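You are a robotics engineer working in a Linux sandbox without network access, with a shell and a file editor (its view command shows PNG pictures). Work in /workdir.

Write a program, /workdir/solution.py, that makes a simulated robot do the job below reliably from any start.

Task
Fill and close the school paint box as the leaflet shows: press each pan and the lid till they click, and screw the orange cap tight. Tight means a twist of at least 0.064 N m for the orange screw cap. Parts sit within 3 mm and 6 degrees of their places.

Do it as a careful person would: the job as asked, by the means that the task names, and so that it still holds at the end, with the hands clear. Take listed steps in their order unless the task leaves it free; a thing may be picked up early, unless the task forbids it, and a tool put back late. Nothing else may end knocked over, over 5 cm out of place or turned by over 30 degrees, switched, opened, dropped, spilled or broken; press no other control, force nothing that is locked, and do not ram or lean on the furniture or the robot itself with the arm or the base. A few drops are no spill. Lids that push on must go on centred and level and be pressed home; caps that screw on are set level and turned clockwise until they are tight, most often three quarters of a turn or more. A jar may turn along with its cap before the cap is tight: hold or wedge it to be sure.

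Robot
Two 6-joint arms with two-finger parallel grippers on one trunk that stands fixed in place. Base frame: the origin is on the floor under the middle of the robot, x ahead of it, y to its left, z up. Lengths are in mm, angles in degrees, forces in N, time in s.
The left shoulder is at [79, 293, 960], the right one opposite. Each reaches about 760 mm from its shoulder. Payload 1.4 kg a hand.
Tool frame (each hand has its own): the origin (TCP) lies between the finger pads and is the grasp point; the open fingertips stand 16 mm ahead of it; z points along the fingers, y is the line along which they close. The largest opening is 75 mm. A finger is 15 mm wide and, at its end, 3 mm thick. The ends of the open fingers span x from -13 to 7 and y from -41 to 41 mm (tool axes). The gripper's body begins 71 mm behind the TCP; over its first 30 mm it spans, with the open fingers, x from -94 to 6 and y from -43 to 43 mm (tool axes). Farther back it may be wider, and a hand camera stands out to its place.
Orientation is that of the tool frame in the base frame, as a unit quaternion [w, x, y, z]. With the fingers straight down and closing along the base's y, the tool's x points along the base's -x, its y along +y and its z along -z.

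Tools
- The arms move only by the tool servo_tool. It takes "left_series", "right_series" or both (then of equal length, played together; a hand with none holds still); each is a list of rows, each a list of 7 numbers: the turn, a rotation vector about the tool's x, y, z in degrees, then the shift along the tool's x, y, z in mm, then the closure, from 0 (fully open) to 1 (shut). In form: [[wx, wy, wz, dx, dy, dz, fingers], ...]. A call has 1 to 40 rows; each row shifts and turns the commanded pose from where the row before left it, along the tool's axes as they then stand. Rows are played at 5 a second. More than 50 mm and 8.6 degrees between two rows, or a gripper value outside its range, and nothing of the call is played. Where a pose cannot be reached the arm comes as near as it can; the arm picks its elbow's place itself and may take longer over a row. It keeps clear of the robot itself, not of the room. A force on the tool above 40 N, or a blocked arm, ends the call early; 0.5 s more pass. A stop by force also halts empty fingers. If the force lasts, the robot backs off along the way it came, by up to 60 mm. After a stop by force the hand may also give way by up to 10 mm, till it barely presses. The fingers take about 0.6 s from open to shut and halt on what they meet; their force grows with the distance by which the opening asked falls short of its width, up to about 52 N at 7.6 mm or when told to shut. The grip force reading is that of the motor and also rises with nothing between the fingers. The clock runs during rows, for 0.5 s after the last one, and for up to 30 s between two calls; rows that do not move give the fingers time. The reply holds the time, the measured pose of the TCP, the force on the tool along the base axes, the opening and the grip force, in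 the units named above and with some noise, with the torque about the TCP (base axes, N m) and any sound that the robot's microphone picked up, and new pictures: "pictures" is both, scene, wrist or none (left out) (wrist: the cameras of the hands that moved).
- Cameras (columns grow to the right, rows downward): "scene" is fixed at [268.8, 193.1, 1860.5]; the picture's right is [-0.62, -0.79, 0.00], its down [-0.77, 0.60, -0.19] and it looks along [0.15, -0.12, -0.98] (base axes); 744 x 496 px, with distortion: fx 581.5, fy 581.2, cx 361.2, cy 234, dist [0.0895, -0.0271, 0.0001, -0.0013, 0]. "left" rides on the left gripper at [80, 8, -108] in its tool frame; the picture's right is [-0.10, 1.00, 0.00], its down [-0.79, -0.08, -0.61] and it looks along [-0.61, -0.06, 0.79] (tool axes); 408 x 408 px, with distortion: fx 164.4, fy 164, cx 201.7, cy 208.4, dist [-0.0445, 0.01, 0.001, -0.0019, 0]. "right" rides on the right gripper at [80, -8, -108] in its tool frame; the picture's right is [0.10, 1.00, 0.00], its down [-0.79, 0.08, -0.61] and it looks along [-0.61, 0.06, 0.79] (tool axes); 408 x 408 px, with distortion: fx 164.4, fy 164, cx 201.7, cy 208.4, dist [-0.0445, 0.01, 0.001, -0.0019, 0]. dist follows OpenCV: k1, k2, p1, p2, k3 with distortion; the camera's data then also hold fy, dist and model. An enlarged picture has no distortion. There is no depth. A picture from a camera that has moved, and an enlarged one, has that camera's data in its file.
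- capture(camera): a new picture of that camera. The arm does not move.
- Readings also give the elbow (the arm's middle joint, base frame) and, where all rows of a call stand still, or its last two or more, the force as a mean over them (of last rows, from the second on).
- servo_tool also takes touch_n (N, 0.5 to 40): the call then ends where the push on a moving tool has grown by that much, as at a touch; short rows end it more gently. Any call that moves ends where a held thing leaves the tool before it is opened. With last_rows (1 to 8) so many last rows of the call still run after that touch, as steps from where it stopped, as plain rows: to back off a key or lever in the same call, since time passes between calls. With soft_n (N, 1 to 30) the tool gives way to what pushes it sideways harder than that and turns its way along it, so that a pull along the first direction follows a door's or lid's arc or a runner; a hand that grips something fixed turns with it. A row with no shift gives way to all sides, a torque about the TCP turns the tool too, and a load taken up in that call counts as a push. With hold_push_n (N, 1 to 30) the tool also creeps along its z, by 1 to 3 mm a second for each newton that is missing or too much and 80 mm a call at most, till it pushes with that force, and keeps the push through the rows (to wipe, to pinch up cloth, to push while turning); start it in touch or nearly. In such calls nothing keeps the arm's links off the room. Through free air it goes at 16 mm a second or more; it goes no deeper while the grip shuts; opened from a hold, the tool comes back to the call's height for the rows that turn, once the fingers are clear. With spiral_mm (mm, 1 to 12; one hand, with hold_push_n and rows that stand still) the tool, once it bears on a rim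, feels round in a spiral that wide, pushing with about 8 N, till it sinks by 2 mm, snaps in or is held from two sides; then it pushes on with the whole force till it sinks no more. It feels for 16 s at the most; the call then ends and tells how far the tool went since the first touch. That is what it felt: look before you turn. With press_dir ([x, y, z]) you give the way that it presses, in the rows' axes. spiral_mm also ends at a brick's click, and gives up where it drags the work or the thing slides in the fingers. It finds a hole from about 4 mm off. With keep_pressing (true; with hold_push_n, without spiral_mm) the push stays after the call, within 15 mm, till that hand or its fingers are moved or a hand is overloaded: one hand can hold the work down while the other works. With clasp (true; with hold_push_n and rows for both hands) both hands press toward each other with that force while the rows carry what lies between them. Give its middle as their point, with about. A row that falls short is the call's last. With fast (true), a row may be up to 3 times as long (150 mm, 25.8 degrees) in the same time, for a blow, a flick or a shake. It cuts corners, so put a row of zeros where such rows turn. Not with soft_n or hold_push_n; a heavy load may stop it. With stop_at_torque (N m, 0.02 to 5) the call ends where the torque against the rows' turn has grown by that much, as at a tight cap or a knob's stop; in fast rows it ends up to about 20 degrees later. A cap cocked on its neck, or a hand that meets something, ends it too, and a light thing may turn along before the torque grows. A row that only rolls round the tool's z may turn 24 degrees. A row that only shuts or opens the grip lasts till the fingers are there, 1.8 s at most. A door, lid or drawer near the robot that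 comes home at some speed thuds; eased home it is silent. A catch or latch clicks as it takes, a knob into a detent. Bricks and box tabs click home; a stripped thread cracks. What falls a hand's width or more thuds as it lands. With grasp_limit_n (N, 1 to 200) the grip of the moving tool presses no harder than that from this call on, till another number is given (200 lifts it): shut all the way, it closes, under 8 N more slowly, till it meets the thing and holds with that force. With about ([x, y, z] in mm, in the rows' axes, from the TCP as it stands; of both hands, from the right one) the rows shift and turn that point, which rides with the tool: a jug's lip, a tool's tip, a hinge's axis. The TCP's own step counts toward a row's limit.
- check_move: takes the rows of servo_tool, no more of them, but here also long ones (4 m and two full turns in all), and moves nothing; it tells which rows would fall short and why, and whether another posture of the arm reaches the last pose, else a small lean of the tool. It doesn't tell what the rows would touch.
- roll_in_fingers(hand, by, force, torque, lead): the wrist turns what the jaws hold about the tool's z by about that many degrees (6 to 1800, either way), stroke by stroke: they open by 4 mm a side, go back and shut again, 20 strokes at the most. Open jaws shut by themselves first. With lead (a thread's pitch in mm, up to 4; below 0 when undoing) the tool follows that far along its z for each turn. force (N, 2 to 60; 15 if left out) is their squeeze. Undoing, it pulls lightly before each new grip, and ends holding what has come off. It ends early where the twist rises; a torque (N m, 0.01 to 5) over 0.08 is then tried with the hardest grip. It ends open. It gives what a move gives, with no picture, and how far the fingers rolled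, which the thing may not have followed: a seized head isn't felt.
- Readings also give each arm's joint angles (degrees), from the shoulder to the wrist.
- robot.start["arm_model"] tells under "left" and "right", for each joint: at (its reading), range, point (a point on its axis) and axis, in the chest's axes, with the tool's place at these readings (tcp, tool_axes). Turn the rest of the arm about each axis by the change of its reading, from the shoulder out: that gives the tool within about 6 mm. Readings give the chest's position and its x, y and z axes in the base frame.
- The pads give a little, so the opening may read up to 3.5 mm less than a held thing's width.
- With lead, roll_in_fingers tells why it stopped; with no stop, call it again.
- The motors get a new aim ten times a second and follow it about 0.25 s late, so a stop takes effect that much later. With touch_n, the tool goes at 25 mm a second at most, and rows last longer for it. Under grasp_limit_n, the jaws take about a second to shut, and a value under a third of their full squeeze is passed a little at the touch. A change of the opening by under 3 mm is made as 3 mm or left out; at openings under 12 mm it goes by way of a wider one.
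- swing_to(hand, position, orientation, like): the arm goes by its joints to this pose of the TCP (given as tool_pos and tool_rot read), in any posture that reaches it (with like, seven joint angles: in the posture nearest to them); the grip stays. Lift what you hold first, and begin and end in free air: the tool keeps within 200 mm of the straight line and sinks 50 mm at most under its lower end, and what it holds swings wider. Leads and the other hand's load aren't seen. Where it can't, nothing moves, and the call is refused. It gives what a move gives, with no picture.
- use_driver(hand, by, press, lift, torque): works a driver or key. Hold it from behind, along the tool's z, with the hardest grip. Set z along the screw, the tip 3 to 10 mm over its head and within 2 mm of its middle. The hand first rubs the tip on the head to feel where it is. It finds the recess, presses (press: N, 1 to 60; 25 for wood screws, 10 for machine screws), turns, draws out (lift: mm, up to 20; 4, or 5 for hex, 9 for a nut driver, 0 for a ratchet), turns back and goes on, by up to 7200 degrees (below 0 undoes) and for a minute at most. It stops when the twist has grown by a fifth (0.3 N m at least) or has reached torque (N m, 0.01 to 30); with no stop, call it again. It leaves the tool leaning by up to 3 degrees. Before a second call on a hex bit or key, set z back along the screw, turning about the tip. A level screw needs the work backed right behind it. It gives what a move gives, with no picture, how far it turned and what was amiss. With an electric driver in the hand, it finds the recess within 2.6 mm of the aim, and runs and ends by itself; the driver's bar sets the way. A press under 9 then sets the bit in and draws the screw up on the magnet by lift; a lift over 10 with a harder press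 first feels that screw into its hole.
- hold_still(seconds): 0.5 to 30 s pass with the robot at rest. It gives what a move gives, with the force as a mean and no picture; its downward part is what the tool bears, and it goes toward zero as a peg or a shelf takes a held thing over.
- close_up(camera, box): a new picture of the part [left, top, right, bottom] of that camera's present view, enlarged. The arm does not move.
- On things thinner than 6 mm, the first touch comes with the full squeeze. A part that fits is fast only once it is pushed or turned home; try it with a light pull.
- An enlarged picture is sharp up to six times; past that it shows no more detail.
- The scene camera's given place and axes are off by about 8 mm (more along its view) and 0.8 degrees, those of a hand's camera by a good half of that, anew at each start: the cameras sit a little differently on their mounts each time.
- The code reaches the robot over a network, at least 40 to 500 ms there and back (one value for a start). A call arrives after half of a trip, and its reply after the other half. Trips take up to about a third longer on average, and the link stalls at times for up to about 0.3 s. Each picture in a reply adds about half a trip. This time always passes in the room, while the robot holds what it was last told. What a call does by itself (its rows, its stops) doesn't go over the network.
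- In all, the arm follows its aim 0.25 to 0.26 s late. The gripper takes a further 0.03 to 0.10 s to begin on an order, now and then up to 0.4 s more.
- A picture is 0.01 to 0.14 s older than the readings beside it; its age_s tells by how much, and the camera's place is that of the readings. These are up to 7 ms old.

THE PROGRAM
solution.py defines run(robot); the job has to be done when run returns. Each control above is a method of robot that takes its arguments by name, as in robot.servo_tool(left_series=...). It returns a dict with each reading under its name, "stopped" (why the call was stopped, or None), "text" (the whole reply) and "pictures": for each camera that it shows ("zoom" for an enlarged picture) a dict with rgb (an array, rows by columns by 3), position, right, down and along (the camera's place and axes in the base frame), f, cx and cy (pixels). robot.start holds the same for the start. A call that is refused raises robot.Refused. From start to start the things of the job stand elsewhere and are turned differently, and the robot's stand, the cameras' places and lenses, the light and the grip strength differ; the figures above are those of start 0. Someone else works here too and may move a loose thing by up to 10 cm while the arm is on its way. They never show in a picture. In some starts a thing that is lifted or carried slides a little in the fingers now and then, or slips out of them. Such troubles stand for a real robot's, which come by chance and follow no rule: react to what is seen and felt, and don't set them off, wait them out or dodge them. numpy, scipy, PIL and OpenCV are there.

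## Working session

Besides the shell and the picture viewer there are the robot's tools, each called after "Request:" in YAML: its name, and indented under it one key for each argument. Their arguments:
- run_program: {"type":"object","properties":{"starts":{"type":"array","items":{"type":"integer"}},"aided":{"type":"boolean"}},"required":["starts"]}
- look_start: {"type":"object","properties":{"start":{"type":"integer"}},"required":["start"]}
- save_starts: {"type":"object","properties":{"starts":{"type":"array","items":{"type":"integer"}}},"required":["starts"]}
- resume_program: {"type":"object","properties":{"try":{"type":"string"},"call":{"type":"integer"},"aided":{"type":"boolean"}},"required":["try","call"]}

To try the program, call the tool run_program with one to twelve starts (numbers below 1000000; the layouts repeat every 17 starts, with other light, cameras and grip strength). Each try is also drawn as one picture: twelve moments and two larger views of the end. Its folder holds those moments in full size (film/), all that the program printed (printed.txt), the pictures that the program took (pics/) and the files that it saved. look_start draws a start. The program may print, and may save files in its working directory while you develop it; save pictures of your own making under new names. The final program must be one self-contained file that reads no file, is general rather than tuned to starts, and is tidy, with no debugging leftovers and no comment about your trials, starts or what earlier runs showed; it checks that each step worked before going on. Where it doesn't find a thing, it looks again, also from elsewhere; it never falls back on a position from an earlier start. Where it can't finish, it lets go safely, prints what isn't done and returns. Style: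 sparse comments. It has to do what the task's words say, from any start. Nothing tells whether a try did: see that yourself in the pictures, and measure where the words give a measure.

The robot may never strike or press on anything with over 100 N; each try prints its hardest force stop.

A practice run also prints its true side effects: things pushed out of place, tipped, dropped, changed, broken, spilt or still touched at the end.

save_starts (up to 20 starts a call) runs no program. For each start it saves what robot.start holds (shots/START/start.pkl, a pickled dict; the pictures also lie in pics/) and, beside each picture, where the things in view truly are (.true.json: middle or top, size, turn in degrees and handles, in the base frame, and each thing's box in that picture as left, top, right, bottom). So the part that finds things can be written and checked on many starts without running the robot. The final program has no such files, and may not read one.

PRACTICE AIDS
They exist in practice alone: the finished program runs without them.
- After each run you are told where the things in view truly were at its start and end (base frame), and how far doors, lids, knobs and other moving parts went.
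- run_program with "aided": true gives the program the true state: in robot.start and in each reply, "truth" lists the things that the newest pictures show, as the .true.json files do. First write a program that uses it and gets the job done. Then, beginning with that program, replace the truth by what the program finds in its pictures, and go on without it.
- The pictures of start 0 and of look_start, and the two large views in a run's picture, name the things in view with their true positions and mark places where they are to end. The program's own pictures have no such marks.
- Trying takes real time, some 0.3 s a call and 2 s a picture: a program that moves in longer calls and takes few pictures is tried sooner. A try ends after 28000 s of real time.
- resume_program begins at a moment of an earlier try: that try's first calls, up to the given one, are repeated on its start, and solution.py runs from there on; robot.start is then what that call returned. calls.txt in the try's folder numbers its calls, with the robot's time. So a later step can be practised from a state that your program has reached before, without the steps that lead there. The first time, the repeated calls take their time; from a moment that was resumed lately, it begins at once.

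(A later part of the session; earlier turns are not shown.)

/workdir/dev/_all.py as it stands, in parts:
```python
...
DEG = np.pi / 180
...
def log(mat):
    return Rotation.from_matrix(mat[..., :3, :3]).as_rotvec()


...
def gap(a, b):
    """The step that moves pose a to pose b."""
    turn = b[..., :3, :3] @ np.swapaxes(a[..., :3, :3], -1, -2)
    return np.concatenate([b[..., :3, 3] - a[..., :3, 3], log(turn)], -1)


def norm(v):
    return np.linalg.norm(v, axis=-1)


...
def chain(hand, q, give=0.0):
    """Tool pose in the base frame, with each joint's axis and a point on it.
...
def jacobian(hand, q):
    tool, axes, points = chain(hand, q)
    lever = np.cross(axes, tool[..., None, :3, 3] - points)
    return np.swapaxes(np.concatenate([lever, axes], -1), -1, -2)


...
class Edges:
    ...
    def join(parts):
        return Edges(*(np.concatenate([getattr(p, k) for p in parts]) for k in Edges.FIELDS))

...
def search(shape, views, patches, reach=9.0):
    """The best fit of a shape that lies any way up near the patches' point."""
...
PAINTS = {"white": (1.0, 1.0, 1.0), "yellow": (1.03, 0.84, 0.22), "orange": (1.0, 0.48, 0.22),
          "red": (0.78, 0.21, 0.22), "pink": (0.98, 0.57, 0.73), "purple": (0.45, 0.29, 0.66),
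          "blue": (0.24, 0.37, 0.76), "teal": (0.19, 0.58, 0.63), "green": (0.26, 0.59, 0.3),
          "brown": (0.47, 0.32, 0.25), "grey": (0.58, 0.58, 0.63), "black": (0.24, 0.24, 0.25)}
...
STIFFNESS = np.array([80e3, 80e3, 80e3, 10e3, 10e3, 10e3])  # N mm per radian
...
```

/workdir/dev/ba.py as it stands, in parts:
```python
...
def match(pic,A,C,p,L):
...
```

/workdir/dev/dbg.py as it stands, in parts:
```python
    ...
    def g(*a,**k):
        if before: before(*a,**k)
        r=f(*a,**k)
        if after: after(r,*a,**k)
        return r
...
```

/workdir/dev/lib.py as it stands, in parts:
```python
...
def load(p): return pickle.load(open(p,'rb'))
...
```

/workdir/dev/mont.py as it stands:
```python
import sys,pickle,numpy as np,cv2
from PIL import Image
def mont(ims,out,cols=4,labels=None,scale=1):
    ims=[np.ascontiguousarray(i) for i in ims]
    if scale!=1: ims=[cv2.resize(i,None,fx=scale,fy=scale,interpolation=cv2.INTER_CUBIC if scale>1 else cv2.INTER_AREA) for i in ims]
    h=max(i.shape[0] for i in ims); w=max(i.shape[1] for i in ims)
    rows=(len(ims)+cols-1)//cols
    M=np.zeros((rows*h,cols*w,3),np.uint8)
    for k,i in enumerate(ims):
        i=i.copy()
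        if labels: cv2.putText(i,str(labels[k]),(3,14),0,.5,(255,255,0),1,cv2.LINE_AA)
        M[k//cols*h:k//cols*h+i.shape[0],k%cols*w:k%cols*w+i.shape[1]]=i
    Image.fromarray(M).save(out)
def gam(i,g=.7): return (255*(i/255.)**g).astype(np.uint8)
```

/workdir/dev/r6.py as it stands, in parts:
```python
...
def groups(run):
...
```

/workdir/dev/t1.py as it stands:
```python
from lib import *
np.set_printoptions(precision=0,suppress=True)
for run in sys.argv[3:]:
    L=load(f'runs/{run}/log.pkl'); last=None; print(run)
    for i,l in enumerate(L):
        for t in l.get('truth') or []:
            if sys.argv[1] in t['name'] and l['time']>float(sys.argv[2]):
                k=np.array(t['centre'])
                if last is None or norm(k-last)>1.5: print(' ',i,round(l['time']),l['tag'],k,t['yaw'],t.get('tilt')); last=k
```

View /workdir/pics/a.png

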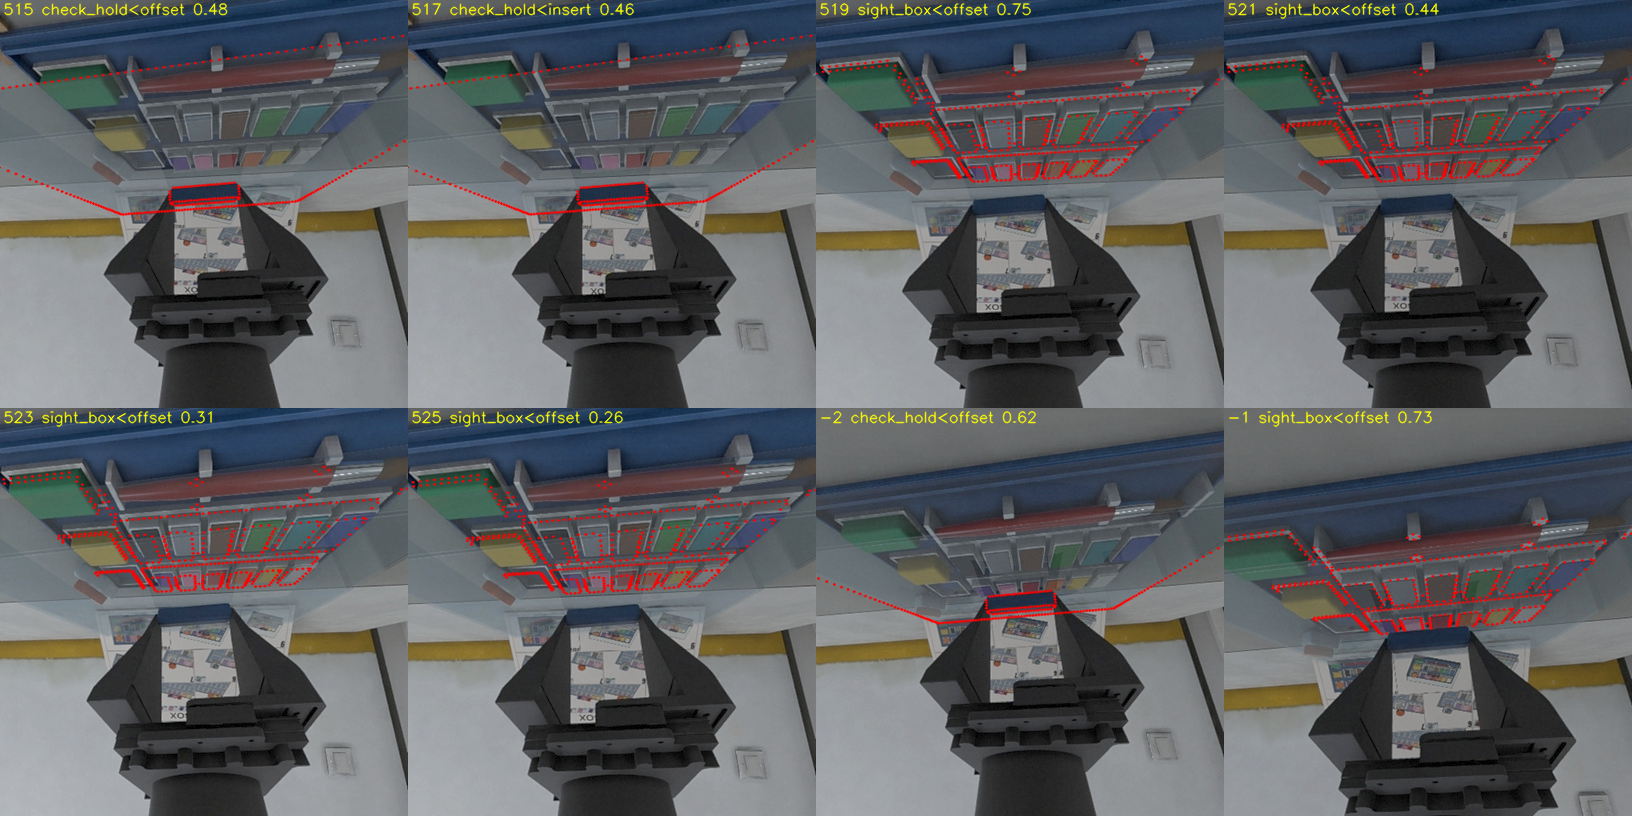

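```bash
cd /workdir && grep -n "box . False 0.5[345]" runs/027_start*/trace.txt | head -3; grep "box . False" runs/027_start*/trace.txt | awk '$6<480 || $6>545' | cut -c1-120; sed -n '/===== green/,$p' runs/027_start52/trace.txt | cut -c1-170 | grep -v "slid?\|   hold\|   box" | head -40; grep -h "taken" runs/027_start52/trace.txt | head -14
```

```text
runs/027_start64/trace.txt:634:[1645|399]    box l False 0.53 542 [ 0.7 -2.   2.5 -0.4 -0.   0.1]
runs/027_start64/trace.txt:652:[1694|408]    box l False 0.55 542 [ 0.8 -1.8  2.4 -0.4 -0.   0.1]
runs/027_start64/trace.txt:687:[1780|425]    box l False 0.53 542 [ 0.4 -2.1  2.2 -0.4  0.   0. ]
runs/027_start52/trace.txt:[779|216]    box l False 0.73 144 [ 0.1  0.6 -0.6  0.   0.   0.1]
runs/027_start54/trace.txt:[1296|311]    box r False 0.74 285 [ 0.4 -0.7 -0.   0.  -0.   0. ]
runs/027_start54/trace.txt:[1957|423]    box r False 0.74 414 [-0.2 -0.3 -0.1  0.   0.  -0.1]
runs/027_start62/trace.txt:[806|205]    box l False 0.16 667 [ 20.2 -52.5  -3.    1.5   1.1  -1.1]
runs/027_start64/trace.txt:[1342|323]    box l False 0.74 443 [-0.1 -3.5  2.9 -0.9  0.3 -0.5]
runs/027_start65/trace.txt:[20|5]    box l False 0.74 662 [ 1.  -0.1 -0.7 -0.  -0.8  0.3]
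runs/027_start65/trace.txt:[1838|389]    box r False 0.72 376 [ 0.1 -0.7 -0.4 -0.1 -0.  -0.1]
runs/027_start65/trace.txt:[1867|399]    box r False 0.7 600 [ 0.6 -1.1  1.1  0.1  0.  -0.2]
runs/027_start65/trace.txt:[1878|403]    box r False 0.72 574 [-1.3  0.7  0.5  0.1  0.2  0.1]
runs/027_start65/trace.txt:[2700|671]    box l False 0.72 442 [-0.9 -1.   0.6  0.   0.2  0.1]
runs/027_start65/trace.txt:[2814|697]    box l False 0.69 323 [-0.5  0.8  0.8 -0.1 -0.   0.1]
runs/027_start65/trace.txt:[2814|698]    box l False 0.54 415 [-0.9  0.4  0.9  0.1 -0.   0. ]
[851|232] ===== green pan cpu 51
[851|232] plan left at [-179.3 -397.2   -0.1] w 32.0 tilt 45 cost 7.8 g [ 8.1  0.  13. ] askew 0 margin 25
[856|233]    track find<take 0.75 84 [-1.7 -0.9  0.8  0.5 -0.   1.8] open 47.1
[860|234]    track find<take 0.58 84 [-4.9  5.   1.9  2.5  5.2 -1.2] open 47.1
[865|235]    track find<take 0.59 84 [-4.4  2.9  1.9  0.5  0.4  0.1] open 47.1
[869|236]    track find<take 0.61 84 [-5.1  4.2  2.   1.2  0.9  2.2] open 47.1
[873|237]  taken 31.2 paint [ 9. 13. 10.]
[873|237]  bring put_down [-105.  -113.    32.9] tilt 36 up [ 0.1 -0.   1. ]
[881|238]   let_go 48.0 [-1.2  2.6  2.8] [-2.  6. -2.] at [-111.4 -118.9   29. ] yaw -136 w 31.2
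[886|238] plan left at [-185.6 -220.2   -4.8] w 32.0 tilt 1 cost 2.3 g [ 0.   0.  16.4] askew 0 margin 24
[889|239]    track find<take 0.76 84 [-1.  -1.9  1.3  1.4  0.2  0. ] open 46.2
[894|240]    track find<take 0.64 84 [ 2.5  1.8  1.7 -0.1 -1.   0.1] open 46.2
[895|241]    track find<take 0.73 72 [ 0.2 -0.2  1.5  0.1  0.1 -0.2] open 46.2
[896|242]    track find<take 0.72 72 [ 0.  -0.1  1.  -0.   0.1 -0.1] open 46.2
[900|243]  taken 31.2 paint [13. 13. 13.]
[900|243]  bring insert [-14.   40.   40.5] tilt 1 up [0. 0. 1.]
[906|247]   offset line_up [ 1.4  2.9  0.1 -0.1  0.1  0.2] F [-0.3 -0.2  0.6]
[910|249]   offset line_up [0.7 3.  0.1 0.2 0.1 0.2] F [ 0.7 -1.1 -0.5]
[913|251]   offset line_up [ 0.7 -0.2  1.9 -0.2 -0.   0.3] F [-2.7  1.4 -0.4]
[916|253]   offset line_up [ 0.   0.1 -0.8 -0.2  0.1 -0.1] F [ 0.8  0.3 -0.2]
[919|255]   offset feel_in [-0.3  0.2  0.8 -0.2  0.1 -0.1] F [-0.5 -1.   1. ]
[926|255]   pressed clicks 8 [-1.3  0.8 21.4] [  4. -10.  -6.]
[926|255]   let_go 42.0 [-1.3  0.8 21.4] [  4. -10.  -6.] at [-15.4  40.6  23.1] yaw -90 w 31.2
[932|255]  inserted green pan True [0. 0. 0. 0. 0. 0.]
[932|255] **  poke green pan
[949|256]   pressed clicks 8 [ 0.1  0.9 26. ] [-2.  1.  0.]
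[953|256] ** SETBACK green pan the part does not click fit_in carry_out run
[954|256]  look_again pan [-14.   40.   12.5]
[963|262]    seat pan 3 0.79 118 [-0.2 -0.5 -0.1 -0.5  0.  -0. ]
[963|262]    track views_of<look_in_box 0.82 69 [-0.1  0.6 -0.4  1.8 -1.   0.2] open 75.0
[963|262]    track views_of<look_in_box 0.84 68 [-0.   0.9 -0.9  4.9 -1.7  0.2] open 75.0
[963|262]    track views_of<look_in_box 0.85 67 [-0.   0.8 -1.1  4.4 -1.4  0.1] open 75.0
[963|262]    track views_of<look_in_box 0.8 58 [-0.2 -0.5 -0.4 -0.2 -0.4  0.1] open 75.0
[963|262]    track views_of<look_in_box 0.8 58 [-0.2 -0.5 -0.5 -0.1 -0.4  0.1] open 75.0
[963|262]    track views_of<look_in_box 0.79 58 [-0.3 -0.4 -0.1 -0.6 -0.2 -0. ] open 75.0
[963|262]    track views_of<look_in_box 0.94 51 [ 0.2 -0.3 -0.8  0.1  0.6  0.1] open 75.0
[963|262]    track views_of<look_in_box 0.94 51 [ 0.2 -0.3 -0.8  0.1  0.6  0.1] open 75.0
[963|262]    track views_of<look_in_box 0.94 51 [ 0.2 -0.3 -0.8  0.1  0.6  0.1] open 75.0
[963|262]   in_box True [-14.3  39.9  12.3] [  0.  -1. 100.]
[963|262] plan left at [-14.3  39.9  12.3] w 32.0 tilt 1 cost 2.8 g [ 0.   0.  18.7] askew 0 margin 16
[261|74]  taken 31.2 paint [78. 77. 78.]
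[300|81]  taken 31.2 paint [101.  99. 102.]
[336|93]  taken 31.2 paint [91. 74. 16.]
[392|110]  taken 21.0 paint [77. 40. 17.]
[437|118]  taken 30.9 paint [92. 42. 15.]
[489|134]  taken 31.2 paint [75. 16. 16.]
[534|142]  taken 31.2 paint [70. 18. 18.]
[582|156]  taken 31.2 paint [86. 54. 66.]
[645|171]  taken 21.0 paint [90. 51. 67.]
[688|186]  taken 21.0 paint [47. 33. 65.]
[759|204]  taken 31.2 paint [19. 29. 61.]
[808|221]  taken 30.9 paint [21. 59. 61.]
[873|237]  taken 31.2 paint [ 9. 13. 10.]
[900|243]  taken 31.2 paint [13. 13. 13.]
```

```bash
cd /workdir && cat > dev/t2.py <<'E'
from lib import *
np.set_printoptions(precision=2,suppress=True)
for run in sys.argv[1:]:
    d=load(f'runs/{run}/parts.pkl'); pans=[(T,p) for n,T,p in d['parts'] if n=='pan']
    names=list(PAINTS); costs=np.array([[norm(np.median(p,0)-PAINTS[n])**2 if p else 0 for T,p in pans] for n in names]); r,c=linear_sum_assignment(costs)
    print(run,' '.join(f"{names[i]}{len(pans[j][1])}:{np.sqrt(costs[i,j]):.2f}" for i,j in zip(r,c)))
E
python dev/t2.py $(ls runs | grep 027)
```

```text
027_start51 white2:0.07 yellow2:0.04 orange2:0.05 red2:0.02 pink2:0.04 purple2:0.02 blue2:0.04 teal2:0.05 green2:0.01 brown2:0.02 grey1:0.34 black2:0.02
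027_start52 white2:0.03 yellow2:0.08 orange2:0.08 red2:0.04 pink2:0.03 purple2:0.02 blue2:0.04 teal2:0.04 green0:0.00 brown2:0.05 grey2:0.02 black2:0.01
027_start54 white2:0.06 yellow2:0.04 orange2:0.03 red2:0.04 pink2:0.09 purple2:0.06 blue2:0.01 teal2:0.02 green2:0.03 brown2:0.02 grey2:0.01 black2:0.05
027_start55 white2:0.17 yellow2:0.04 orange2:0.01 red2:0.02 pink2:0.06 purple2:0.02 blue2:0.04 teal2:0.01 green2:0.15 brown2:0.04 grey2:0.04 black2:0.02
027_start58 white1:0.51 yellow2:0.03 orange2:0.04 red2:0.02 pink2:0.04 purple2:0.03 blue2:0.03 teal2:0.02 green2:0.02 brown2:0.01 grey2:0.02 black2:0.02
027_start61 white2:0.02 yellow2:0.04 orange2:0.05 red2:0.04 pink2:0.01 purple2:0.05 blue2:0.02 teal2:0.01 green2:0.04 brown2:0.04 grey2:0.01 black2:0.02
027_start62 white0:0.00 yellow2:0.05 orange2:0.01 red2:0.07 pink2:0.02 purple2:0.02 blue2:0.06 teal1:0.25 green2:0.02 brown2:0.02 grey2:0.05 black2:0.03
027_start63 white2:0.03 yellow2:0.07 orange2:0.02 red2:0.03 pink2:0.05 purple2:0.04 blue2:0.03 teal2:0.03 green2:0.02 brown2:0.05 grey2:0.05 black2:0.10
027_start64 white2:0.13 yellow2:0.07 orange2:0.06 red2:0.00 pink2:0.03 purple2:0.01 blue2:0.03 teal2:0.04 green2:0.06 brown2:0.02 grey2:0.03 black2:0.03
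027_start65 white2:0.06 yellow1:0.47 orange1:0.36 red2:0.02 pink2:0.01 purple2:0.01 blue2:0.02 teal2:0.02 green2:0.02 brown2:0.02 grey2:0.05 black2:0.02
027_start66 white2:0.11 yellow2:0.14 orange2:0.03 red2:0.10 pink2:0.03 purple2:0.08 blue2:0.03 teal2:0.01 green2:0.09 brown2:0.02 grey2:0.06 black2:0.15
027_start67 white2:0.09 yellow2:0.05 orange2:0.03 red2:0.04 pink2:0.04 purple2:0.02 blue2:0.07 teal2:0.02 green1:0.06 brown2:0.03 grey2:0.01 black2:0.04
```

```bash
cd /workdir && cat > dev/t3.py <<'E'
import re,glob
for f in sorted(glob.glob('runs/027*/trace.txt')):
    out=[];ev=''
    for l in open(f):
        if '!!' in l and 'press' in l: ev=('S' if 'snap' in l else '')+('B' if 'blocked' in l else '')+('p' if 'poke' in l else '')
        if 'pressed clicks' in l:
            F=[float(x) for x in re.search(r'clicks \d+ \[(.*?)\]',l).group(1).split()]; out.append(f'{ev or "-"}{F[2]:.0f}'); ev=''
    print(f[9:17],' '.join(out))
E
python dev/t3.py; sed -n '/===== purple/,$p' runs/027_start62/trace.txt | cut -c1-200 | grep -v "slid?\|   hold\|   track" | tail -32
```

```text
start51/ S13 S14 B1 Sp16 S16 S15 B0 SBp1 S14 S13 S14 S15 S13 S12
start52/ S14 S15 S14 S14 S16 -23 Sp14 S15 -22 Sp16 -21 -26 -21 -25 -22 -26 -22 -26 -22 -26 -22 -25 -21 -26 -21
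start54/ SB1 S14 S13 B1 SBp0 SB2 SB1 S17 B1 Sp15 B1 Sp14 B2 SBp-1 S13 S14 SB0
start55/ S13 S15 S18 S18 S17 S16 S13 S17 S16 S16 S17 S16
start58/ S18 S15 S16 S14 B0 Sp17 S14 -23 Sp14 S17 S13 S18 S17 S14
start61/ S14 S16 S14 S15 S17 S14 S17 S17 S14 S14 S13 S17 S21
start62/ S19 S18 B2 Sp14 SB1 SB1 B1 Bp0
start63/ S14 S14 S11 S13 SB-2 SB0 S16 S14 S14 S17
start64/ B0 Sp14 S17 B-0 Sp14 -24 Sp14 S18 S14 S17 S17 S14 S16 S16 S15
start65/ S14 B0 Sp11 S13 S13 B0 Sp13 SB1 S15 S16 S17 S15 S14 S12
start66/ S14 S16 S14 S16 S13 S12 S18 -22 Sp13 S14 S14 S14 S15 S18
start67/ S14 S16 S15 S13 S13 S15 S14 S16 S17 -21 Sp17 S16 S16 S21
[712|183] ===== purple pan cpu 40
[712|183] plan right at [ -70.  -211.5    8.5] w 22.0 tilt 0 cost 12.9 g [ 0.  -0.  13.4] askew 0 margin 17
[732|187]  taken 21.0 paint [38. 22. 57.]
[732|187]  bring put_down [-129.  -203.    33.5] tilt 8 up [0.  0.1 1. ]
[737|188]   let_go 38.0 [0.4 0.5 2.9] [5. 8. 0.] at [-129.8 -201.4   21.8] yaw 119 w 21.0
[742|188]  look_again pan [-129.5 -202.     9.5]
[747|190]   identify [-129.5 -202.     6. ] ('pan', 0.91, array([-128.1, -203.5,    8.5]), 0)
[747|190] plan left at [-128.1 -203.5    8.5] w 22.0 tilt 45 cost 8.7 g [ 0.   8.1 14.5] askew 0 margin 47
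[768|195]  taken 20.8 paint [45. 29. 64.]
[768|195]  bring insert [ 42.  -44.   40.5] tilt 45 up [0. 0. 1.]
[771|197]    box l True 0.86 486 [-0.3  0.8 -0.  -0.   0.   0.1]
[774|199]    box l True 0.87 340 [ 0.1  0.2 -0.   0.   0.   0. ]
[774|199]   offset line_up [ 0.9  1.6 -1.1  0.1 -0.2  0.3] F [ 1.8 -0.7 -0.8]
[777|201]    box l True 0.87 333 [-0.1  0.1  0.   0.   0.   0. ]
[777|201]   offset line_up [-0.2 -0.4  0.3 -0.  -0.  -0.2] F [-1.2 -0.7  0.3]
[780|203]    box l True 0.85 329 [-0.5 -0.3 -0.4  0.  -0.  -0. ]
[780|203]   offset feel_in [-2.5  0.2 -0.9  0.2  0.4 -0.2] F [-1.2  0.1  0.5]
[784|203] **   !! left ['follow', 'press', 'insert'] ['stops so far: 4', 'stopped in row 4 (left hand): the arm was blocked; the commanded pose is now the measured one']
[784|203]   pressed clicks 5 [ 2.2 -0.6  1. ] [ 5. -2.  3.]
[784|203]   let_go 25.5 [ 2.2 -0.6  1. ] [ 5. -2.  3.] at [ 37.8 -44.5  28.3] yaw 0 w 20.8
[790|203]  inserted purple pan True [0. 0. 0. 0. 0. 0.]
[790|203] **  poke purple pan
[792|204]    box l True 0.86 439 [ 0.8  0.9 -0.3 -0.1  0.  -0. ]
[800|204] **   !! left ['follow', 'press', 'poke'] ['stops so far: 5', 'stopped in row 4 (left hand): the arm was blocked (hand on something outside); the commanded pose is now the m']
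[800|204]   pressed clicks 5 [ 4.5 -1.3  0.1] [-4. -4.  1.]
[802|204] ** SETBACK purple pan the part does not click fit_in carry_out run
[804|204]  look_again pan [ 42.  -44.   12.5]
[806|205]    box l False 0.16 667 [ 20.2 -52.5  -3.    1.5   1.1  -1.1]
[809|207]    box l True 0.84 556 [-0.3 -1.  -0.   0.   0.1 -0.1]
[814|209]    box l True 0.83 729 [ 1.   0.3  0.5 -0.1 -0.3  0.1]
[814|210]    seat pan 3 0.78 115 [-0.4  0.1  1.2 -0.5  0.5 -0.4]
[814|210]   in_box True [ 41.7 -43.9  13.6] [ -0.6   0.5 100. ]
```

```bash
cd /workdir && cat > dev/t4.py <<'E'
from lib import *
import re
rows=[]
for f in sorted(glob.glob('runs/027*/log.pkl')):
    d=f[:-7]; L=load(f); calls=[l.split() for l in open(d+'calls.txt') if l[0].isdigit()]
    ev=''
    zo=[i for i,c in enumerate(calls) if c[-1]=='close_up']
    for l in open(d+'trace.txt'):
        if '!!' in l and 'press' in l: ev=('S' if 'snap' in l else '')+('B' if 'blocked' in l else '')+('p' if 'poke' in l else '')
        if 'pressed clicks' in l:
            t,i=map(int,re.match(r'\[(\d+)\|(\d+)',l).groups()); g=L[i]
            if 'offset' in g['tag']:
                n=sum(1 for c in calls[zo[i]+1:zo[i]+8] if float(c[1])<t-0.3 and c[-1]=='servo_tool')
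                n2=[float(c[1]) for c in calls[zo[i]:zo[i]+7]]
                q,h=g['q'],g['hand']; T=chain(h,q)[0]; J=jacobian(h,q); o=[]
                at=T[:3,:3]@np.array([0,0,16.])
                dq=J.T@np.r_[-Z,np.cross(at,-Z)]/STIFFNESS; s=gap(T,chain(h,q+dq*16)[0])/16
                rows.append((ev or '-',round(np.arccos(-T[2,2])/DEG),round(norm(s[:3]),2),round(norm(s[3:])/DEG,2),round(abs(dq).max()/DEG,2),round(t-n2[0],1),np.diff(n2).round(1).tolist()))
            ev=''
for r in sorted(rows,key=lambda r:-r[2])[:50]: print(*r)
E
python dev/t4.py; head -3 runs/027_start62/calls.txt
```

```text
B 48 9.76 1.55 0.8 4.1 [1.8, 2.1, 0.9, 1.4, 1.2, 1.2]
B 47 9.66 1.54 0.81 4.1 [2.2, 2.3, 1.1, 1.5, 1.4, 1.3]
B 48 9.09 1.45 0.71 4.4 [1.9, 2.1, 1.0, 1.4, 1.2, 1.2]
SB 42 8.96 1.42 0.7 4.8 [1.8, 1.6, 1.8, 1.0, 1.2, 1.2]
S 43 8.88 1.43 0.73 3.6 [1.8, 1.6, 1.3, 1.4, 1.2, 1.2]
B 43 8.8 1.4 0.7 3.6 [1.7, 1.9, 0.9, 1.2, 1.0, 1.4]
SB 40 8.78 1.4 0.69 5.8 [2.0, 1.8, 2.0, 1.1, 1.5, 1.4]
SB 40 8.69 1.39 0.7 11.3 [7.7, 1.7, 2.1, 1.1, 1.5, 1.3]
B 39 8.4 1.33 0.62 6.4 [2.3, 1.7, 2.0, 1.2, 1.3, 1.3]
S 39 8.38 1.32 0.62 3.9 [2.0, 1.8, 1.5, 1.5, 1.3, 1.4]
B 39 8.24 1.32 0.63 6.9 [2.5, 2.0, 2.3, 1.4, 1.6, 1.5]
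S 40 8.21 1.3 0.59 3.6 [1.8, 1.7, 1.4, 1.4, 1.2, 1.2]
B 40 8.19 1.29 0.59 3.3 [1.7, 2.1, 1.0, 1.2, 1.2, 1.2]
S 37 8.15 1.29 0.6 4.2 [2.0, 1.8, 1.6, 1.4, 1.3, 1.3]
SB 36 8.03 1.28 0.61 5.2 [2.0, 1.5, 2.1, 1.1, 1.5, 1.4]
B 40 8.02 1.3 0.63 3.4 [1.8, 1.8, 1.0, 1.4, 1.1, 1.2]
S 35 7.97 1.27 0.59 2.8 [1.8, 1.4, 1.3, 1.2, 1.2, 1.2]
SB 35 7.81 1.23 0.57 4.6 [1.5, 1.2, 1.7, 0.8, 1.2, 1.0]
B 34 7.8 1.25 0.59 6.6 [1.7, 1.4, 1.4, 1.9, 0.9, 1.2]
SB 35 7.78 1.22 0.55 4.2 [1.5, 1.2, 1.8, 0.8, 1.2, 1.0]
S 46 7.74 1.25 0.51 4.1 [2.1, 1.6, 1.4, 2.0, 1.6, 1.4]
SB 38 7.73 1.26 0.57 8.6 [2.7, 1.8, 1.7, 2.2, 1.4, 1.7]
S 34 7.49 1.21 0.54 3.3 [2.2, 1.5, 1.4, 1.9, 1.8, 1.7]
S 34 7.39 1.15 0.48 4.5 [1.7, 1.4, 1.4, 1.4, 1.1, 1.1]
B 32 7.37 1.17 0.51 10.4 [2.6, 1.7, 1.9, 1.8, 2.3, 1.7]
S 37 7.17 1.14 0.45 5.9 [2.1, 1.6, 1.7, 1.7, 2.0, 1.5]
S 38 7.13 1.13 0.45 4.1 [1.5, 1.2, 1.2, 1.1, 1.2, 1.0]
S 32 6.92 1.11 0.46 3.9 [2.2, 1.7, 1.5, 1.6, 1.4, 1.5]
B 27 6.77 1.04 0.41 6.5 [1.5, 1.2, 1.2, 1.2, 1.7, 0.8]
S 27 6.76 1.05 0.41 3.4 [1.3, 1.2, 1.2, 1.2, 1.2, 1.0]
S 26 6.71 1.04 0.41 4.4 [1.5, 1.4, 1.4, 1.2, 1.3, 1.2]
S 16 6.54 1.03 0.44 5.9 [2.1, 1.6, 1.7, 1.5, 1.5, 1.5]
S 26 6.51 1.01 0.4 3.3 [1.3, 1.2, 1.2, 1.3, 1.2, 1.0]
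S 25 6.42 0.99 0.4 4.1 [2.4, 1.7, 1.7, 2.0, 1.8, 1.6]
S 17 6.38 1.0 0.51 3.7 [2.0, 1.8, 1.7, 1.7, 1.5, 1.5]
S 27 6.32 1.0 0.4 2.6 [1.5, 1.4, 1.1, 1.9, 1.1, 1.2]
- 25 6.25 0.95 0.39 6.8 [1.5, 1.4, 1.3, 1.4, 1.3, 1.6]
- 31 6.16 0.94 0.39 6.1 [1.3, 1.2, 1.1, 1.2, 1.2, 1.2]
S 25 6.13 0.94 0.39 4.5 [1.6, 1.4, 1.3, 1.3, 1.1, 1.2]
S 22 6.05 0.93 0.61 2.8 [1.6, 1.4, 1.1, 1.4, 1.1, 1.1]
S 22 6.01 0.93 0.62 4.5 [1.8, 1.5, 1.6, 1.3, 1.5, 1.4]
S 26 5.97 0.9 0.39 4.2 [1.5, 1.3, 1.4, 1.1, 1.4, 1.3]
S 9 5.96 0.91 0.38 7.2 [2.0, 1.6, 1.6, 1.6, 1.7, 1.7]
- 23 5.93 0.91 0.38 6.6 [1.3, 1.4, 1.2, 1.3, 1.2, 1.2]
S 26 5.91 0.91 0.38 4.7 [1.6, 1.4, 1.4, 1.2, 1.3, 1.2]
S 29 5.89 1.02 0.46 8.5 [2.0, 1.6, 1.5, 1.5, 1.6, 1.5]
S 46 5.84 0.9 0.56 3.5 [2.0, 1.4, 1.2, 1.8, 1.2, 1.3]
S 23 5.82 0.91 0.37 3.7 [1.3, 1.3, 1.2, 1.1, 1.2, 1.0]
S 29 5.77 0.99 0.45 4.1 [2.3, 1.7, 1.4, 1.5, 1.4, 1.5]
S 8 5.67 0.87 0.37 4.3 [1.6, 1.4, 1.4, 1.1, 1.4, 1.2]
1 0.8 s swing_to
2 4.0 s servo_tool
3 4.1 s close_up
```

```bash
cd /workdir && grep -h "heard" runs/02[57]*/trace.txt | grep -o "heard: [a-z ,]*" | sort | uniq -c; grep -B22 -A4 "heard: pop" runs/027_start61/trace.txt | cut -c1-170 | grep -v "slid?\|   box"; grep -A3 "^5[0-9][0-9] 80[0-9]" runs/027_start61/calls.txt | head -12; python dev/t1.py 'red paint' 700 027_start61
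```

```text
      1 heard: pop
    178 heard: snap
[776|226]  taken 21.1 paint [72. 20. 21.]
[776|226]  bring insert [42.  12.  40.5] tilt 23 up [0. 0. 1.]
[780|227]    hold bring 0.98 32 2 [-0.   0.   0.  -0.  -0.  -0.1] open 21.1
[783|229]    hold offset 0.97 32 3 [-0.  0.  0. -0. -0. -0.] open 21.1
[783|230]   offset line_up [-0.6  5.4  2.7  0.1  0.2 -0.2] F [0.4 0.5 3.2]
[787|231]    hold offset 0.97 32 4 [ 0.  0.  0. -0.  0. -0.] open 21.1
[787|232]   offset line_up [-0.1  4.9  2.7  0.2  0.3  0.4] F [-0.9 -0.1  2.2]
[790|233]    hold offset 0.81 32 4 [ 0. -0. -0. -0.  0.  0.] open 21.1
[790|234]   offset line_up [ 3.3 -0.4  2.9 -0.1 -0.7  0.3] F [ 1.9 -1.2  4.7]
[794|235]    hold offset 0.98 32 4 [ 0.  0. -0.  0.  0.  0.] open 21.1
[794|236]   offset line_up [-1.2 -0.7  1.8 -0.   0.2 -0.1] F [ 0.  -0.2 -0.3]
[800|237]    hold offset 0.98 22 4 [ 0. -0. -0.  0.  0. -0.] open 21.1
[800|238]   offset feel_in [-0.2 -0.1 -1.4  0.   0.1  0.1] F [-2.7  0.2  2.3]
[804|238]   !! left ['follow', 'press', 'insert'] ['heard: snap']
[804|238]   pressed clicks 4 [ 1.2 -1.2 15. ] [-1. 13.  2.]
[804|238]   let_go 25.5 [ 1.2 -1.2 15. ] [-1. 13.  2.] at [35.8 13.  26. ] yaw 0 w 21.1
[806|238] **   !! left ['grip', 'let_go', 'release'] ['heard: pop']
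[810|238]  inserted red pan True [0. 0. 0. 0. 0. 0.]
[810|238] ===== pink pan cpu 41
[810|238] plan right at [  63.9 -400.8    8.2] w 22.0 tilt 15 cost 8.0 g [-0.  3. 13.] askew 0 margin 25
[818|239]    track find<take 0.98 76 [ 0.8 -0.9 -0.1  0.1  0.6 -0.1] open 35.9
534 800.1 s servo_tool
535 800.3 s close_up
536 800.7 s close_up
537 802.2 s servo_tool
538 803.6 s servo_tool
539 804.7 s servo_tool
540 806.5 s servo_tool
541 807.8 s servo_tool
542 808.9 s servo_tool
543 810.2 s servo_tool
544 814.6 s servo_tool
545 818.4 s servo_tool
027_start61
  205 705 find<take [ 347. -156.  747.] 95.0 0
  226 776 check_hold<take [ 346. -153.  773.] 95.0 0
  227 780 check_hold<bring [567. 148. 778.] 90.0 0
  229 783 check_hold<offset [569. 147. 769.] 90.0 1
  233 790 check_hold<offset [565. 153. 768.] 89.0 0
  235 794 check_hold<offset [570. 153. 770.] 90.0 1
  237 800 check_hold<offset [569. 153. 765.] 90.0 1
```

```bash
cd /workdir && for s in 66 67; do sed -n '/===== cap/,/===== brush/p' runs/027_start$s/trace.txt | cut -c1-170 | grep -v "slid?\|   box\|   hold\|   track" | sed -n '/inserted cap/,$p' | head -32; done; sed -n '/===== cap/,/===== brush/p' runs/027_start64/trace.txt | cut -c1-150 | grep -v "slid?\|   hold\|   track" | sed -n '/inserted cap/,$p'; python dev/t1.py black 800 027_start64
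```

```text
[992|299]  inserted cap True [0. 0. 0. 0. 0. 0.]
[992|299]  stroke right 19 8 [ 0.6 -1.4 16.4]
[995|301]    seat cap 1 0.97 50 [-0.7  0.5  1.4 -0.2 -0.   0. ]
[1008|301]   let_go 40.7 [ 0.9 -0.4  1.6] [ 6. -2.  1.] at [ 34.8 -86.2  44.6] yaw -22 w 30.7
[1015|303]    seat cap 1 0.94 50 [ 0.6  1.   0.8 -0.2 -0.2 -0. ]
[1027|303]   let_go 40.7 [ 1.5 -1.   1.5] [2. 4. 0.] at [ 37.5 -87.6  44.6] yaw -22 w 30.7
[1034|305]    seat cap 1 0.96 50 [ 0.2  0.5  0.3 -0.3 -0.2 -0. ]
[1046|305]   let_go 40.7 [0.9 0.4 3.1] [-4.  0.  5.] at [ 37.7 -87.7  46.2] yaw -22 w 30.2
[1053|307]    seat cap 1 0.95 50 [ 0.2  0.5 -0.4 -0.4 -0.2 -0. ]
[1067|307]   let_go 40.7 [ 0.6 -0.8  1.1] [-1. -1.  9.] at [ 37.8 -87.7  43.8] yaw -22 w 30.4
[1074|309]    seat cap 1 0.45 48 [-1.1 -2.3  0.4  0.1  0.3  0. ]
[1074|309] ** SETBACK cap the cap is not on its neck fit_in carry_out run
[1077|309]  look_again cap [ 39.2 -87.5  28.1]
[1088|315]    seat cap 3 0.85 138 [-0.7 -1.1 -0.5 -0.   0.8 -0. ]
[1088|315]   in_box True [ 38.4 -88.6  27.6] [ -1.4  -0.1 100. ]
[1088|315]  stroke right 19 8 [ 0.6 -1.4 16.4]
[1093|317]    seat cap 1 0.97 50 [-0.8 -0.3 -1.4 -0.5 -0.2  0. ]
[1104|317]   !! right ['tighten', 'fit_in', 'carry_out'] ['stopped in row 3 (right hand): the torque grew by the amount asked; the commanded pose is now the measured one'
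[1104|317]   let_go 40.7 [-2.3 -2.5  0.7] [ 3.  5. 11.] at [ 38.2 -89.7  41.5] yaw 98 w 29.9
[1107|319]    seat cap 1 0.93 50 [-0.1  0.3 -1.3 -0.7 -0.4  0. ]
[1117|319]   !! right ['tighten', 'fit_in', 'carry_out'] ['stopped in row 3 (right hand): the torque grew by the amount asked; the commanded pose is now the measured one'
[1117|319]   let_go 40.7 [ 0.5  0.5 -0.4] [-3. -3.  2.] at [ 39.  -87.5  42.6] yaw 99 w 29.9
[1121|321]    seat cap 1 0.94 50 [-0.   0.3 -1.2 -0.6 -0.3 -0. ]
[1124|321] ===== brush cpu 92
[1088|330]  inserted cap True [0. 0. 0. 0. 0. 0.]
[1088|330]  stroke left 17 30 [-5.3 -2.2 15. ]
[1091|332]    seat cap 1 0.98 50 [ 0.9  0.2  2.2 -0.4  0.7  0. ]
[1105|332]   let_go 40.7 [ 0.4 -0.1  9. ] [7. 0. 2.] at [ 41.1 -87.9  50.9] yaw -97 w 0.0
[1111|334]    seat cap 1 0.93 42 [ 0.4 -1.   1.9  0.3  0.2 -0. ]
[1123|334]   let_go 40.7 [2.6 0.3 3.6] [-2.  0.  3.] at [ 38.3 -83.2  46.6] yaw -97 w 30.6
[1129|336]    seat cap 1 0.46 47 [ 0.   0.1  0.1 -0.1 -0.5 -0. ]
[1129|336] ** SETBACK cap the cap is not on its neck fit_in carry_out run
[1131|336]  look_again cap [ 39.4 -89.   30.4]
[1147|342]    seat cap 3 0.91 134 [-0.9  0.2 -1.1  0.1  1.  -0. ]
[1147|342]   in_box True [ 38.6 -88.8  29.3] [ -1.7   0.2 100. ]
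[1147|342]  stroke left 17 30 [-5.3 -2.2 15. ]
[1156|344]    seat cap 1 0.97 50 [ 0.3 -0.4  0.7 -0.2  0.4 -0. ]
[1172|344]   let_go 40.7 [-2.3  1.3  6.9] [ 2. -3.  2.] at [ 40.6 -87.5  49.3] yaw -97 w 0.0
[1179|346]    seat cap 1 0.93 43 [ 0.2 -0.8  0.7  0.4  0.3 -0. ]
[1193|346]   let_go 40.7 [-1.5  1.6  1.6] [5. 0. 4.] at [ 38.8 -80.6  41.8] yaw -97 w 30.6
[1200|348]    seat cap 1 0.94 43 [ 0.4 -0.8  0.2 -0.2  0.7 -0. ]
[1216|348]   let_go 40.7 [-3.7  0.8  2.8] [8. 5. 2.] at [ 37.9 -80.7  44.4] yaw -97 w 29.9
[1223|350]    seat cap 1 0.94 43 [ 0.1 -0.6 -0.7 -0.3  0.6 -0. ]
[1235|350]   !! left ['tighten', 'fit_in', 'carry_out'] ['stopped in row 9 (left hand): the torque grew by the amount asked; the commanded pose is now the measured one']
[1235|350]   let_go 40.7 [ 0.6 -0.3  0. ] [-2. -4.  3.] at [ 32.5 -81.6  42.4] yaw -36 w 30.3
[1240|352]    seat cap 1 0.94 50 [ 0.1  0.1 -0.6 -0.5  0.9  0. ]
[1248|352]   !! left ['tighten', 'fit_in', 'carry_out'] ['stopped in row 2 (left hand): the torque grew by the amount asked; the commanded pose is now the measured one']
[1248|352]   let_go 40.7 [-3.5  4.3  0.4] [ -2.   7. -11.] at [ 35.2 -89.   41.5] yaw 20 w 30.6
[1252|354]    seat cap 1 0.95 50 [ 0.2  0.  -0.7 -0.5  0.8  0. ]
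[1255|354] ===== brush cpu 102
[1180|303]  inserted cap True [0. 0. 0. 0. 0. 0.]
[1180|303]  stroke right 16 30 [-1.5 -5.6 15. ]
[1184|304]    box r True 0.87 449 [-2.8 -2.9  2.7 -0.7  0.2 -1.6]
[1184|305]    seat cap 1 0.99 50 [ 0.   0.8  2.1 -0.9  0.2  0. ]
[1197|305]   let_go 40.7 [-2.5  0.   2.2] [ 4. -1.  2.] at [ 33.2 -82.2  43.7] yaw -37 w 30.6
[1203|306]    box r True 0.84 316 [ 0.2  0.1 -0.4 -0.  -0.  -0.1]
[1203|307]    seat cap 1 0.98 50 [ 0.5  0.3  1.5 -0.9  0.2 -0. ]
[1216|307]   let_go 40.7 [-1.6 -0.4  2. ] [-3. -6.  5.] at [ 35.2 -84.9  43.5] yaw -37 w 30.6
[1223|308]    box r True 0.84 310 [ 0.9 -0.4 -0.1 -0.  -0.   0.3]
[1223|309]    seat cap 1 0.98 50 [ 0.1  0.5  0.8 -1.1  0.2  0. ]
[1236|309]   let_go 40.7 [-0.4 -0.2  1.9] [-4. -2.  2.] at [ 33.4 -84.1  41. ] yaw -37 w 29.9
[1243|310]    box r True 0.85 321 [ 0.  -0.  -0.1  0.  -0.  -0. ]
[1243|311]    seat cap 1 0.98 50 [ 0.4  0.2  0.3 -0.9  0.3 -0. ]
[1259|311]   let_go 40.7 [1.5 0.3 3. ] [ 0. -5.  0.] at [ 34.  -84.5  41.5] yaw -37 w 30.9
[1267|312]    box r True 0.84 308 [ 0.2 -0.1 -0.   0.1 -0.1  0.1]
[1267|313]    seat cap 1 0.97 50 [ 0.8 -0.  -0.3 -1.   0.2 -0. ]
[1284|313] **   !! right ['tighten', 'fit_in', 'carry_out'] ['stops so far: 2', 'stopped in row 15 (right hand): the torque grew by the amount asked; 
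[1284|313]   let_go 40.7 [1.8 0.9 1.3] [ 7. -4.  1.] at [ 33.7 -84.   42.8] yaw -30 w 29.9
[1292|314]    box r True 0.87 324 [-0.5  0.3  0.1 -0.   0.  -0.2]
[1292|315]    seat cap 1 0.97 50 [ 0.7  0.2 -0.6 -1.2  0.3 -0. ]
[1304|315] **   !! right ['tighten', 'fit_in', 'carry_out'] ['stops so far: 2', 'stopped in row 3 (right hand): the torque grew by the amount asked; t
[1304|315]   let_go 40.7 [ 7.5  2.1 -1.2] [-1.  4.  1.] at [ 37.4 -94.2  42.4] yaw 69 w 30.3
[1309|316]    box r True 0.85 344 [ 1.8  0.2 -0.1 -0.1 -0.   0.7]
[1309|317]    seat cap 1 0.97 50 [-0.6  0.6 -0.5 -1.3  0.3  0. ]
[1312|317] ===== brush cpu 96
027_start64
  197 817 find<take [ 484. -371.  759.] -172.0 0
  248 993 check_hold<take [ 483. -371.  788.] -171.0 0
  249 997 check_hold<bring [ 512. -108.  789.] -90.0 0
  251 1000 check_hold<offset [ 513. -106.  771.] -90.0 1
  259 1015 check_hold<offset [ 513. -104.  765.] -90.0 1
  284 1132 sight_box<seat_seen [ 508. -106.  766.] -92.0 1
  316 1309 sight_box<seat_seen [ 511. -107.  766.] -91.0 1
  435 1826 check_hold<bring [ 513. -105.  766.] -90.0 1
```

```bash
cd /workdir && sed -i 's/norm(k-last)>1.5/norm(k-last)>float(os.environ.get("TH",1.5))/' dev/t1.py && TH=0.5 python dev/t1.py 'purple paint' 600 027_start64;  TH=0.5 python dev/t1.py 'white paint' 330 027_start64; sed -n '/===== purple/,/===== cap/p' runs/027_start64/trace.txt | cut -c1-150 | grep  "=====\|let_go\|pressed\|feel_in\|!!\|bring ins" | cut -c1-130
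```

```text
027_start64
  139 601 check_hold<offset [ 350. -452.  747.] -87.0 0
  144 630 check_hold<take [ 346. -450.  774.] -87.0 1
  145 634 check_hold<bring [ 568. -102.  791.] -90.0 0
  147 638 check_hold<offset [ 569. -105.  771.] -90.0 0
  149 641 check_hold<offset [ 569. -106.  769.] -90.0 0
  151 645 check_hold<offset [ 569. -106.  773.] -90.0 0
  153 648 check_hold<offset [ 569. -105.  772.] -90.0 0
  155 655 check_hold<offset [ 569. -104.  765.] -90.0 1
  157 669 find<take [ 569. -104.  764.] -90.0 0
  173 721 find<take [ 569. -103.  764.] -90.0 0
  216 878 find<take [ 568. -103.  764.] -90.0 0
  231 929 find<take [ 568. -104.  764.] -89.0 0
  284 1132 sight_box<seat_seen [ 564. -108.  766.] -91.0 1
  308 1223 sight_box<seat_seen [ 565. -108.  766.] -91.0 1
  316 1309 sight_box<seat_seen [ 567. -108.  766.] -90.0 1
  344 1434 check_hold<offset [ 567. -108.  767.] -90.0 1
  346 1443 sight_box<seat_seen [ 567. -108.  766.] -90.0 1
  409 1700 check_hold<bring [ 567. -107.  766.] -90.0 1
  435 1826 check_hold<bring [ 569. -105.  766.] -90.0 1
027_start64
  84 351 find<take [569.  37. 764.] -90.0 0
  94 385 find<take [569.  36. 764.] -90.0 0
  103 415 check_hold<offset [568.  36. 764.] -90.0 0
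  105 436 sight_box<poke [569.  37. 764.] -90.0 0
  141 616 find<take [569.  36. 764.] -90.0 0
  173 721 find<take [569.  37. 764.] -90.0 0
  216 878 find<take [568.  37. 764.] -90.0 0
  231 929 find<take [568.  36. 764.] -90.0 0
  284 1132 sight_box<seat_seen [567.  32. 764.] -92.0 1
  308 1223 sight_box<seat_seen [568.  32. 764.] -91.0 1
  316 1309 sight_box<seat_seen [569.  32. 764.] -91.0 1
  409 1700 check_hold<bring [569.  33. 764.] -91.0 1
  435 1826 check_hold<bring [569.  35. 764.] -90.0 1
[612|140] ===== purple pan cpu 37
[630|144]  bring insert [ 42.  -44.   40.5] tilt 32 up [0. 0. 1.]
[655|156]   offset feel_in [-0.8 -0.1 -1.1 -0.1  0.5  0. ] F [4.7 1.7 1.2]
[658|156] **   !! right ['follow', 'press', 'insert'] ['heard: snap', 'stops so far: 2']
[658|156]   pressed clicks 4 [-3.2 -1.7 13.6] [ 6. -5. -5.]
[658|156]   let_go 29.0 [-3.2 -1.7 13.6] [ 6. -5. -5.] at [ 34.7 -46.6  28.6] yaw 0 w 20.7
[665|156] ===== blue pan cpu 39
[681|160]  bring insert [-14.   96.   40.5] tilt 30 up [0. 0. 1.]
[706|172]   offset feel_in [-0.9  0.  -1.  -0.2  0.1  0.1] F [0.  0.2 2. ]
[711|172] **   !! right ['follow', 'press', 'insert'] ['heard: snap', 'stops so far: 2']
[711|172]   pressed clicks 5 [-2.1 -0.4 17. ] [  2. -10.  -3.]
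[711|172]   let_go 32.0 [-2.1 -0.4 17. ] [  2. -10.  -3.] at [-25.1  93.1  26.7] yaw 0 w 20.7
[717|172] ===== teal pan cpu 40
[736|177]  bring insert [-14.   68.   40.5] tilt 30 up [0. 0. 1.]
[761|189]   offset feel_in [-2.1 -3.4 -5.  -0.6  0.5 -0.2] F [-0.9 -0.5  2.7]
[766|191]   offset feel_in [-0.7 -0.4 -1.1 -0.5  0.7  0.3] F [3.  2.5 1.3]
[771|191] **   !! right ['follow', 'press', 'insert'] ['heard: snap', 'stops so far: 2']
[771|191]   pressed clicks 6 [-2.4 -1.5 16.7] [ 8. -8. -6.]
[771|191]   let_go 27.0 [-2.4 -1.5 16.7] [ 8. -8. -6.] at [-21.4  66.1  26.4] yaw 0 w 20.7
[777|191] ===== green pan cpu 42
[801|196]   let_go 48.0 [-2.2 -3.4  3.6] [ 1. 11. -4.] at [-135.6   26.2   22.6] yaw -15 w 30.9
[830|201]  bring insert [-14.   40.   40.5] tilt 23 up [0. 0. 1.]
[855|213]   offset feel_in [-2.   0.1 -5.   0.4  0.4 -0.1] F [ 1.8 -0.4  2.4]
[860|215]   offset feel_in [-0.3 -0.4 -1.5  0.4  0.1 -0.1] F [ 2.9 -2.2  2.8]
[863|215] **   !! left ['follow', 'press', 'insert'] ['heard: snap', 'stops so far: 2']
[863|215]   pressed clicks 3 [ 3.1 -2.4 13.5] [13. 14. -5.]
[863|215]   let_go 42.0 [ 3.1 -2.4 13.5] [13. 14. -5.] at [-15.1  44.4  26.3] yaw -90 w 30.9
[869|215] ===== brown pan cpu 45
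[898|220]  bring insert [-14.   12.   40.5] tilt 22 up [0. 0. 1.]
[916|230]   offset feel_in [-0.6 -0.5 -1.   0.1  0.1 -0. ] F [0.8 0.3 2.3]
[919|230] **   !! right ['follow', 'press', 'insert'] ['heard: snap', 'stops so far: 2']
[919|230]   pressed clicks 7 [-0.3 -0.6 15.6] [15. -1. -3.]
[919|230]   let_go 25.5 [-0.3 -0.6 15.6] [15. -1. -3.] at [-19.   11.   27.3] yaw 0 w 20.7
[925|230] ===== grey pan cpu 47
[944|235]  bring insert [-14.  -16.   40.5] tilt 8 up [0. 0. 1.]
[959|243]   offset feel_in [-0.4 -0.3 -1.8  0.1  0.  -0.2] F [1.3 0.1 2.1]
[963|243] **   !! right ['follow', 'press', 'insert'] ['heard: snap', 'stops so far: 2']
[963|243]   pressed clicks 8 [-1.1 -0.3 15.6] [-19.   5.  -1.]
[963|243]   let_go 42.0 [-1.1 -0.3 15.6] [-19.   5.  -1.] at [-15.  -17.8  28. ] yaw -90 w 30.9
[969|243] ===== black pan cpu 48
[993|248]  bring insert [-14.  -44.   40.5] tilt 15 up [0. 0. 1.]
[1015|260]   offset feel_in [-0.4 -0.4 -0.7 -0.2  0.2  0.2] F [-0.9 -0.2  0.9]
[1018|260] **   !! right ['follow', 'press', 'insert'] ['heard: snap', 'stops so far: 2']
[1018|260]   pressed clicks 9 [-1.2 -0.5 14.8] [  3. -13.   6.]
[1018|260]   let_go 42.0 [-1.2 -0.5 14.8] [  3. -13.   6.] at [-15.2 -47.7  29.4] yaw 89 w 30.9
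[1030|260] ===== water well cpu 56
[1065|266]   let_go 50.0 [-0.5  1.2  2.1] [ 8.  3. -1.] at [-127.   -19.7   22.4] yaw -75 w 33.0
[1099|271]  bring insert [ 39.  -88.   44.5] tilt 23 up [0. 0. 1.]
[1125|283]   offset feel_in [-0.7  0.5 -1.2  0.1  0.   0.1] F [-1.1 -0.1  2. ]
[1125|283]   let_go 44.0 [-1.1 -0.1  2. ] [-1. -2.  0.] at [ 35.  -88.4  31.3] yaw 0 w 33.0
[1132|285] ===== cap cpu 60
```

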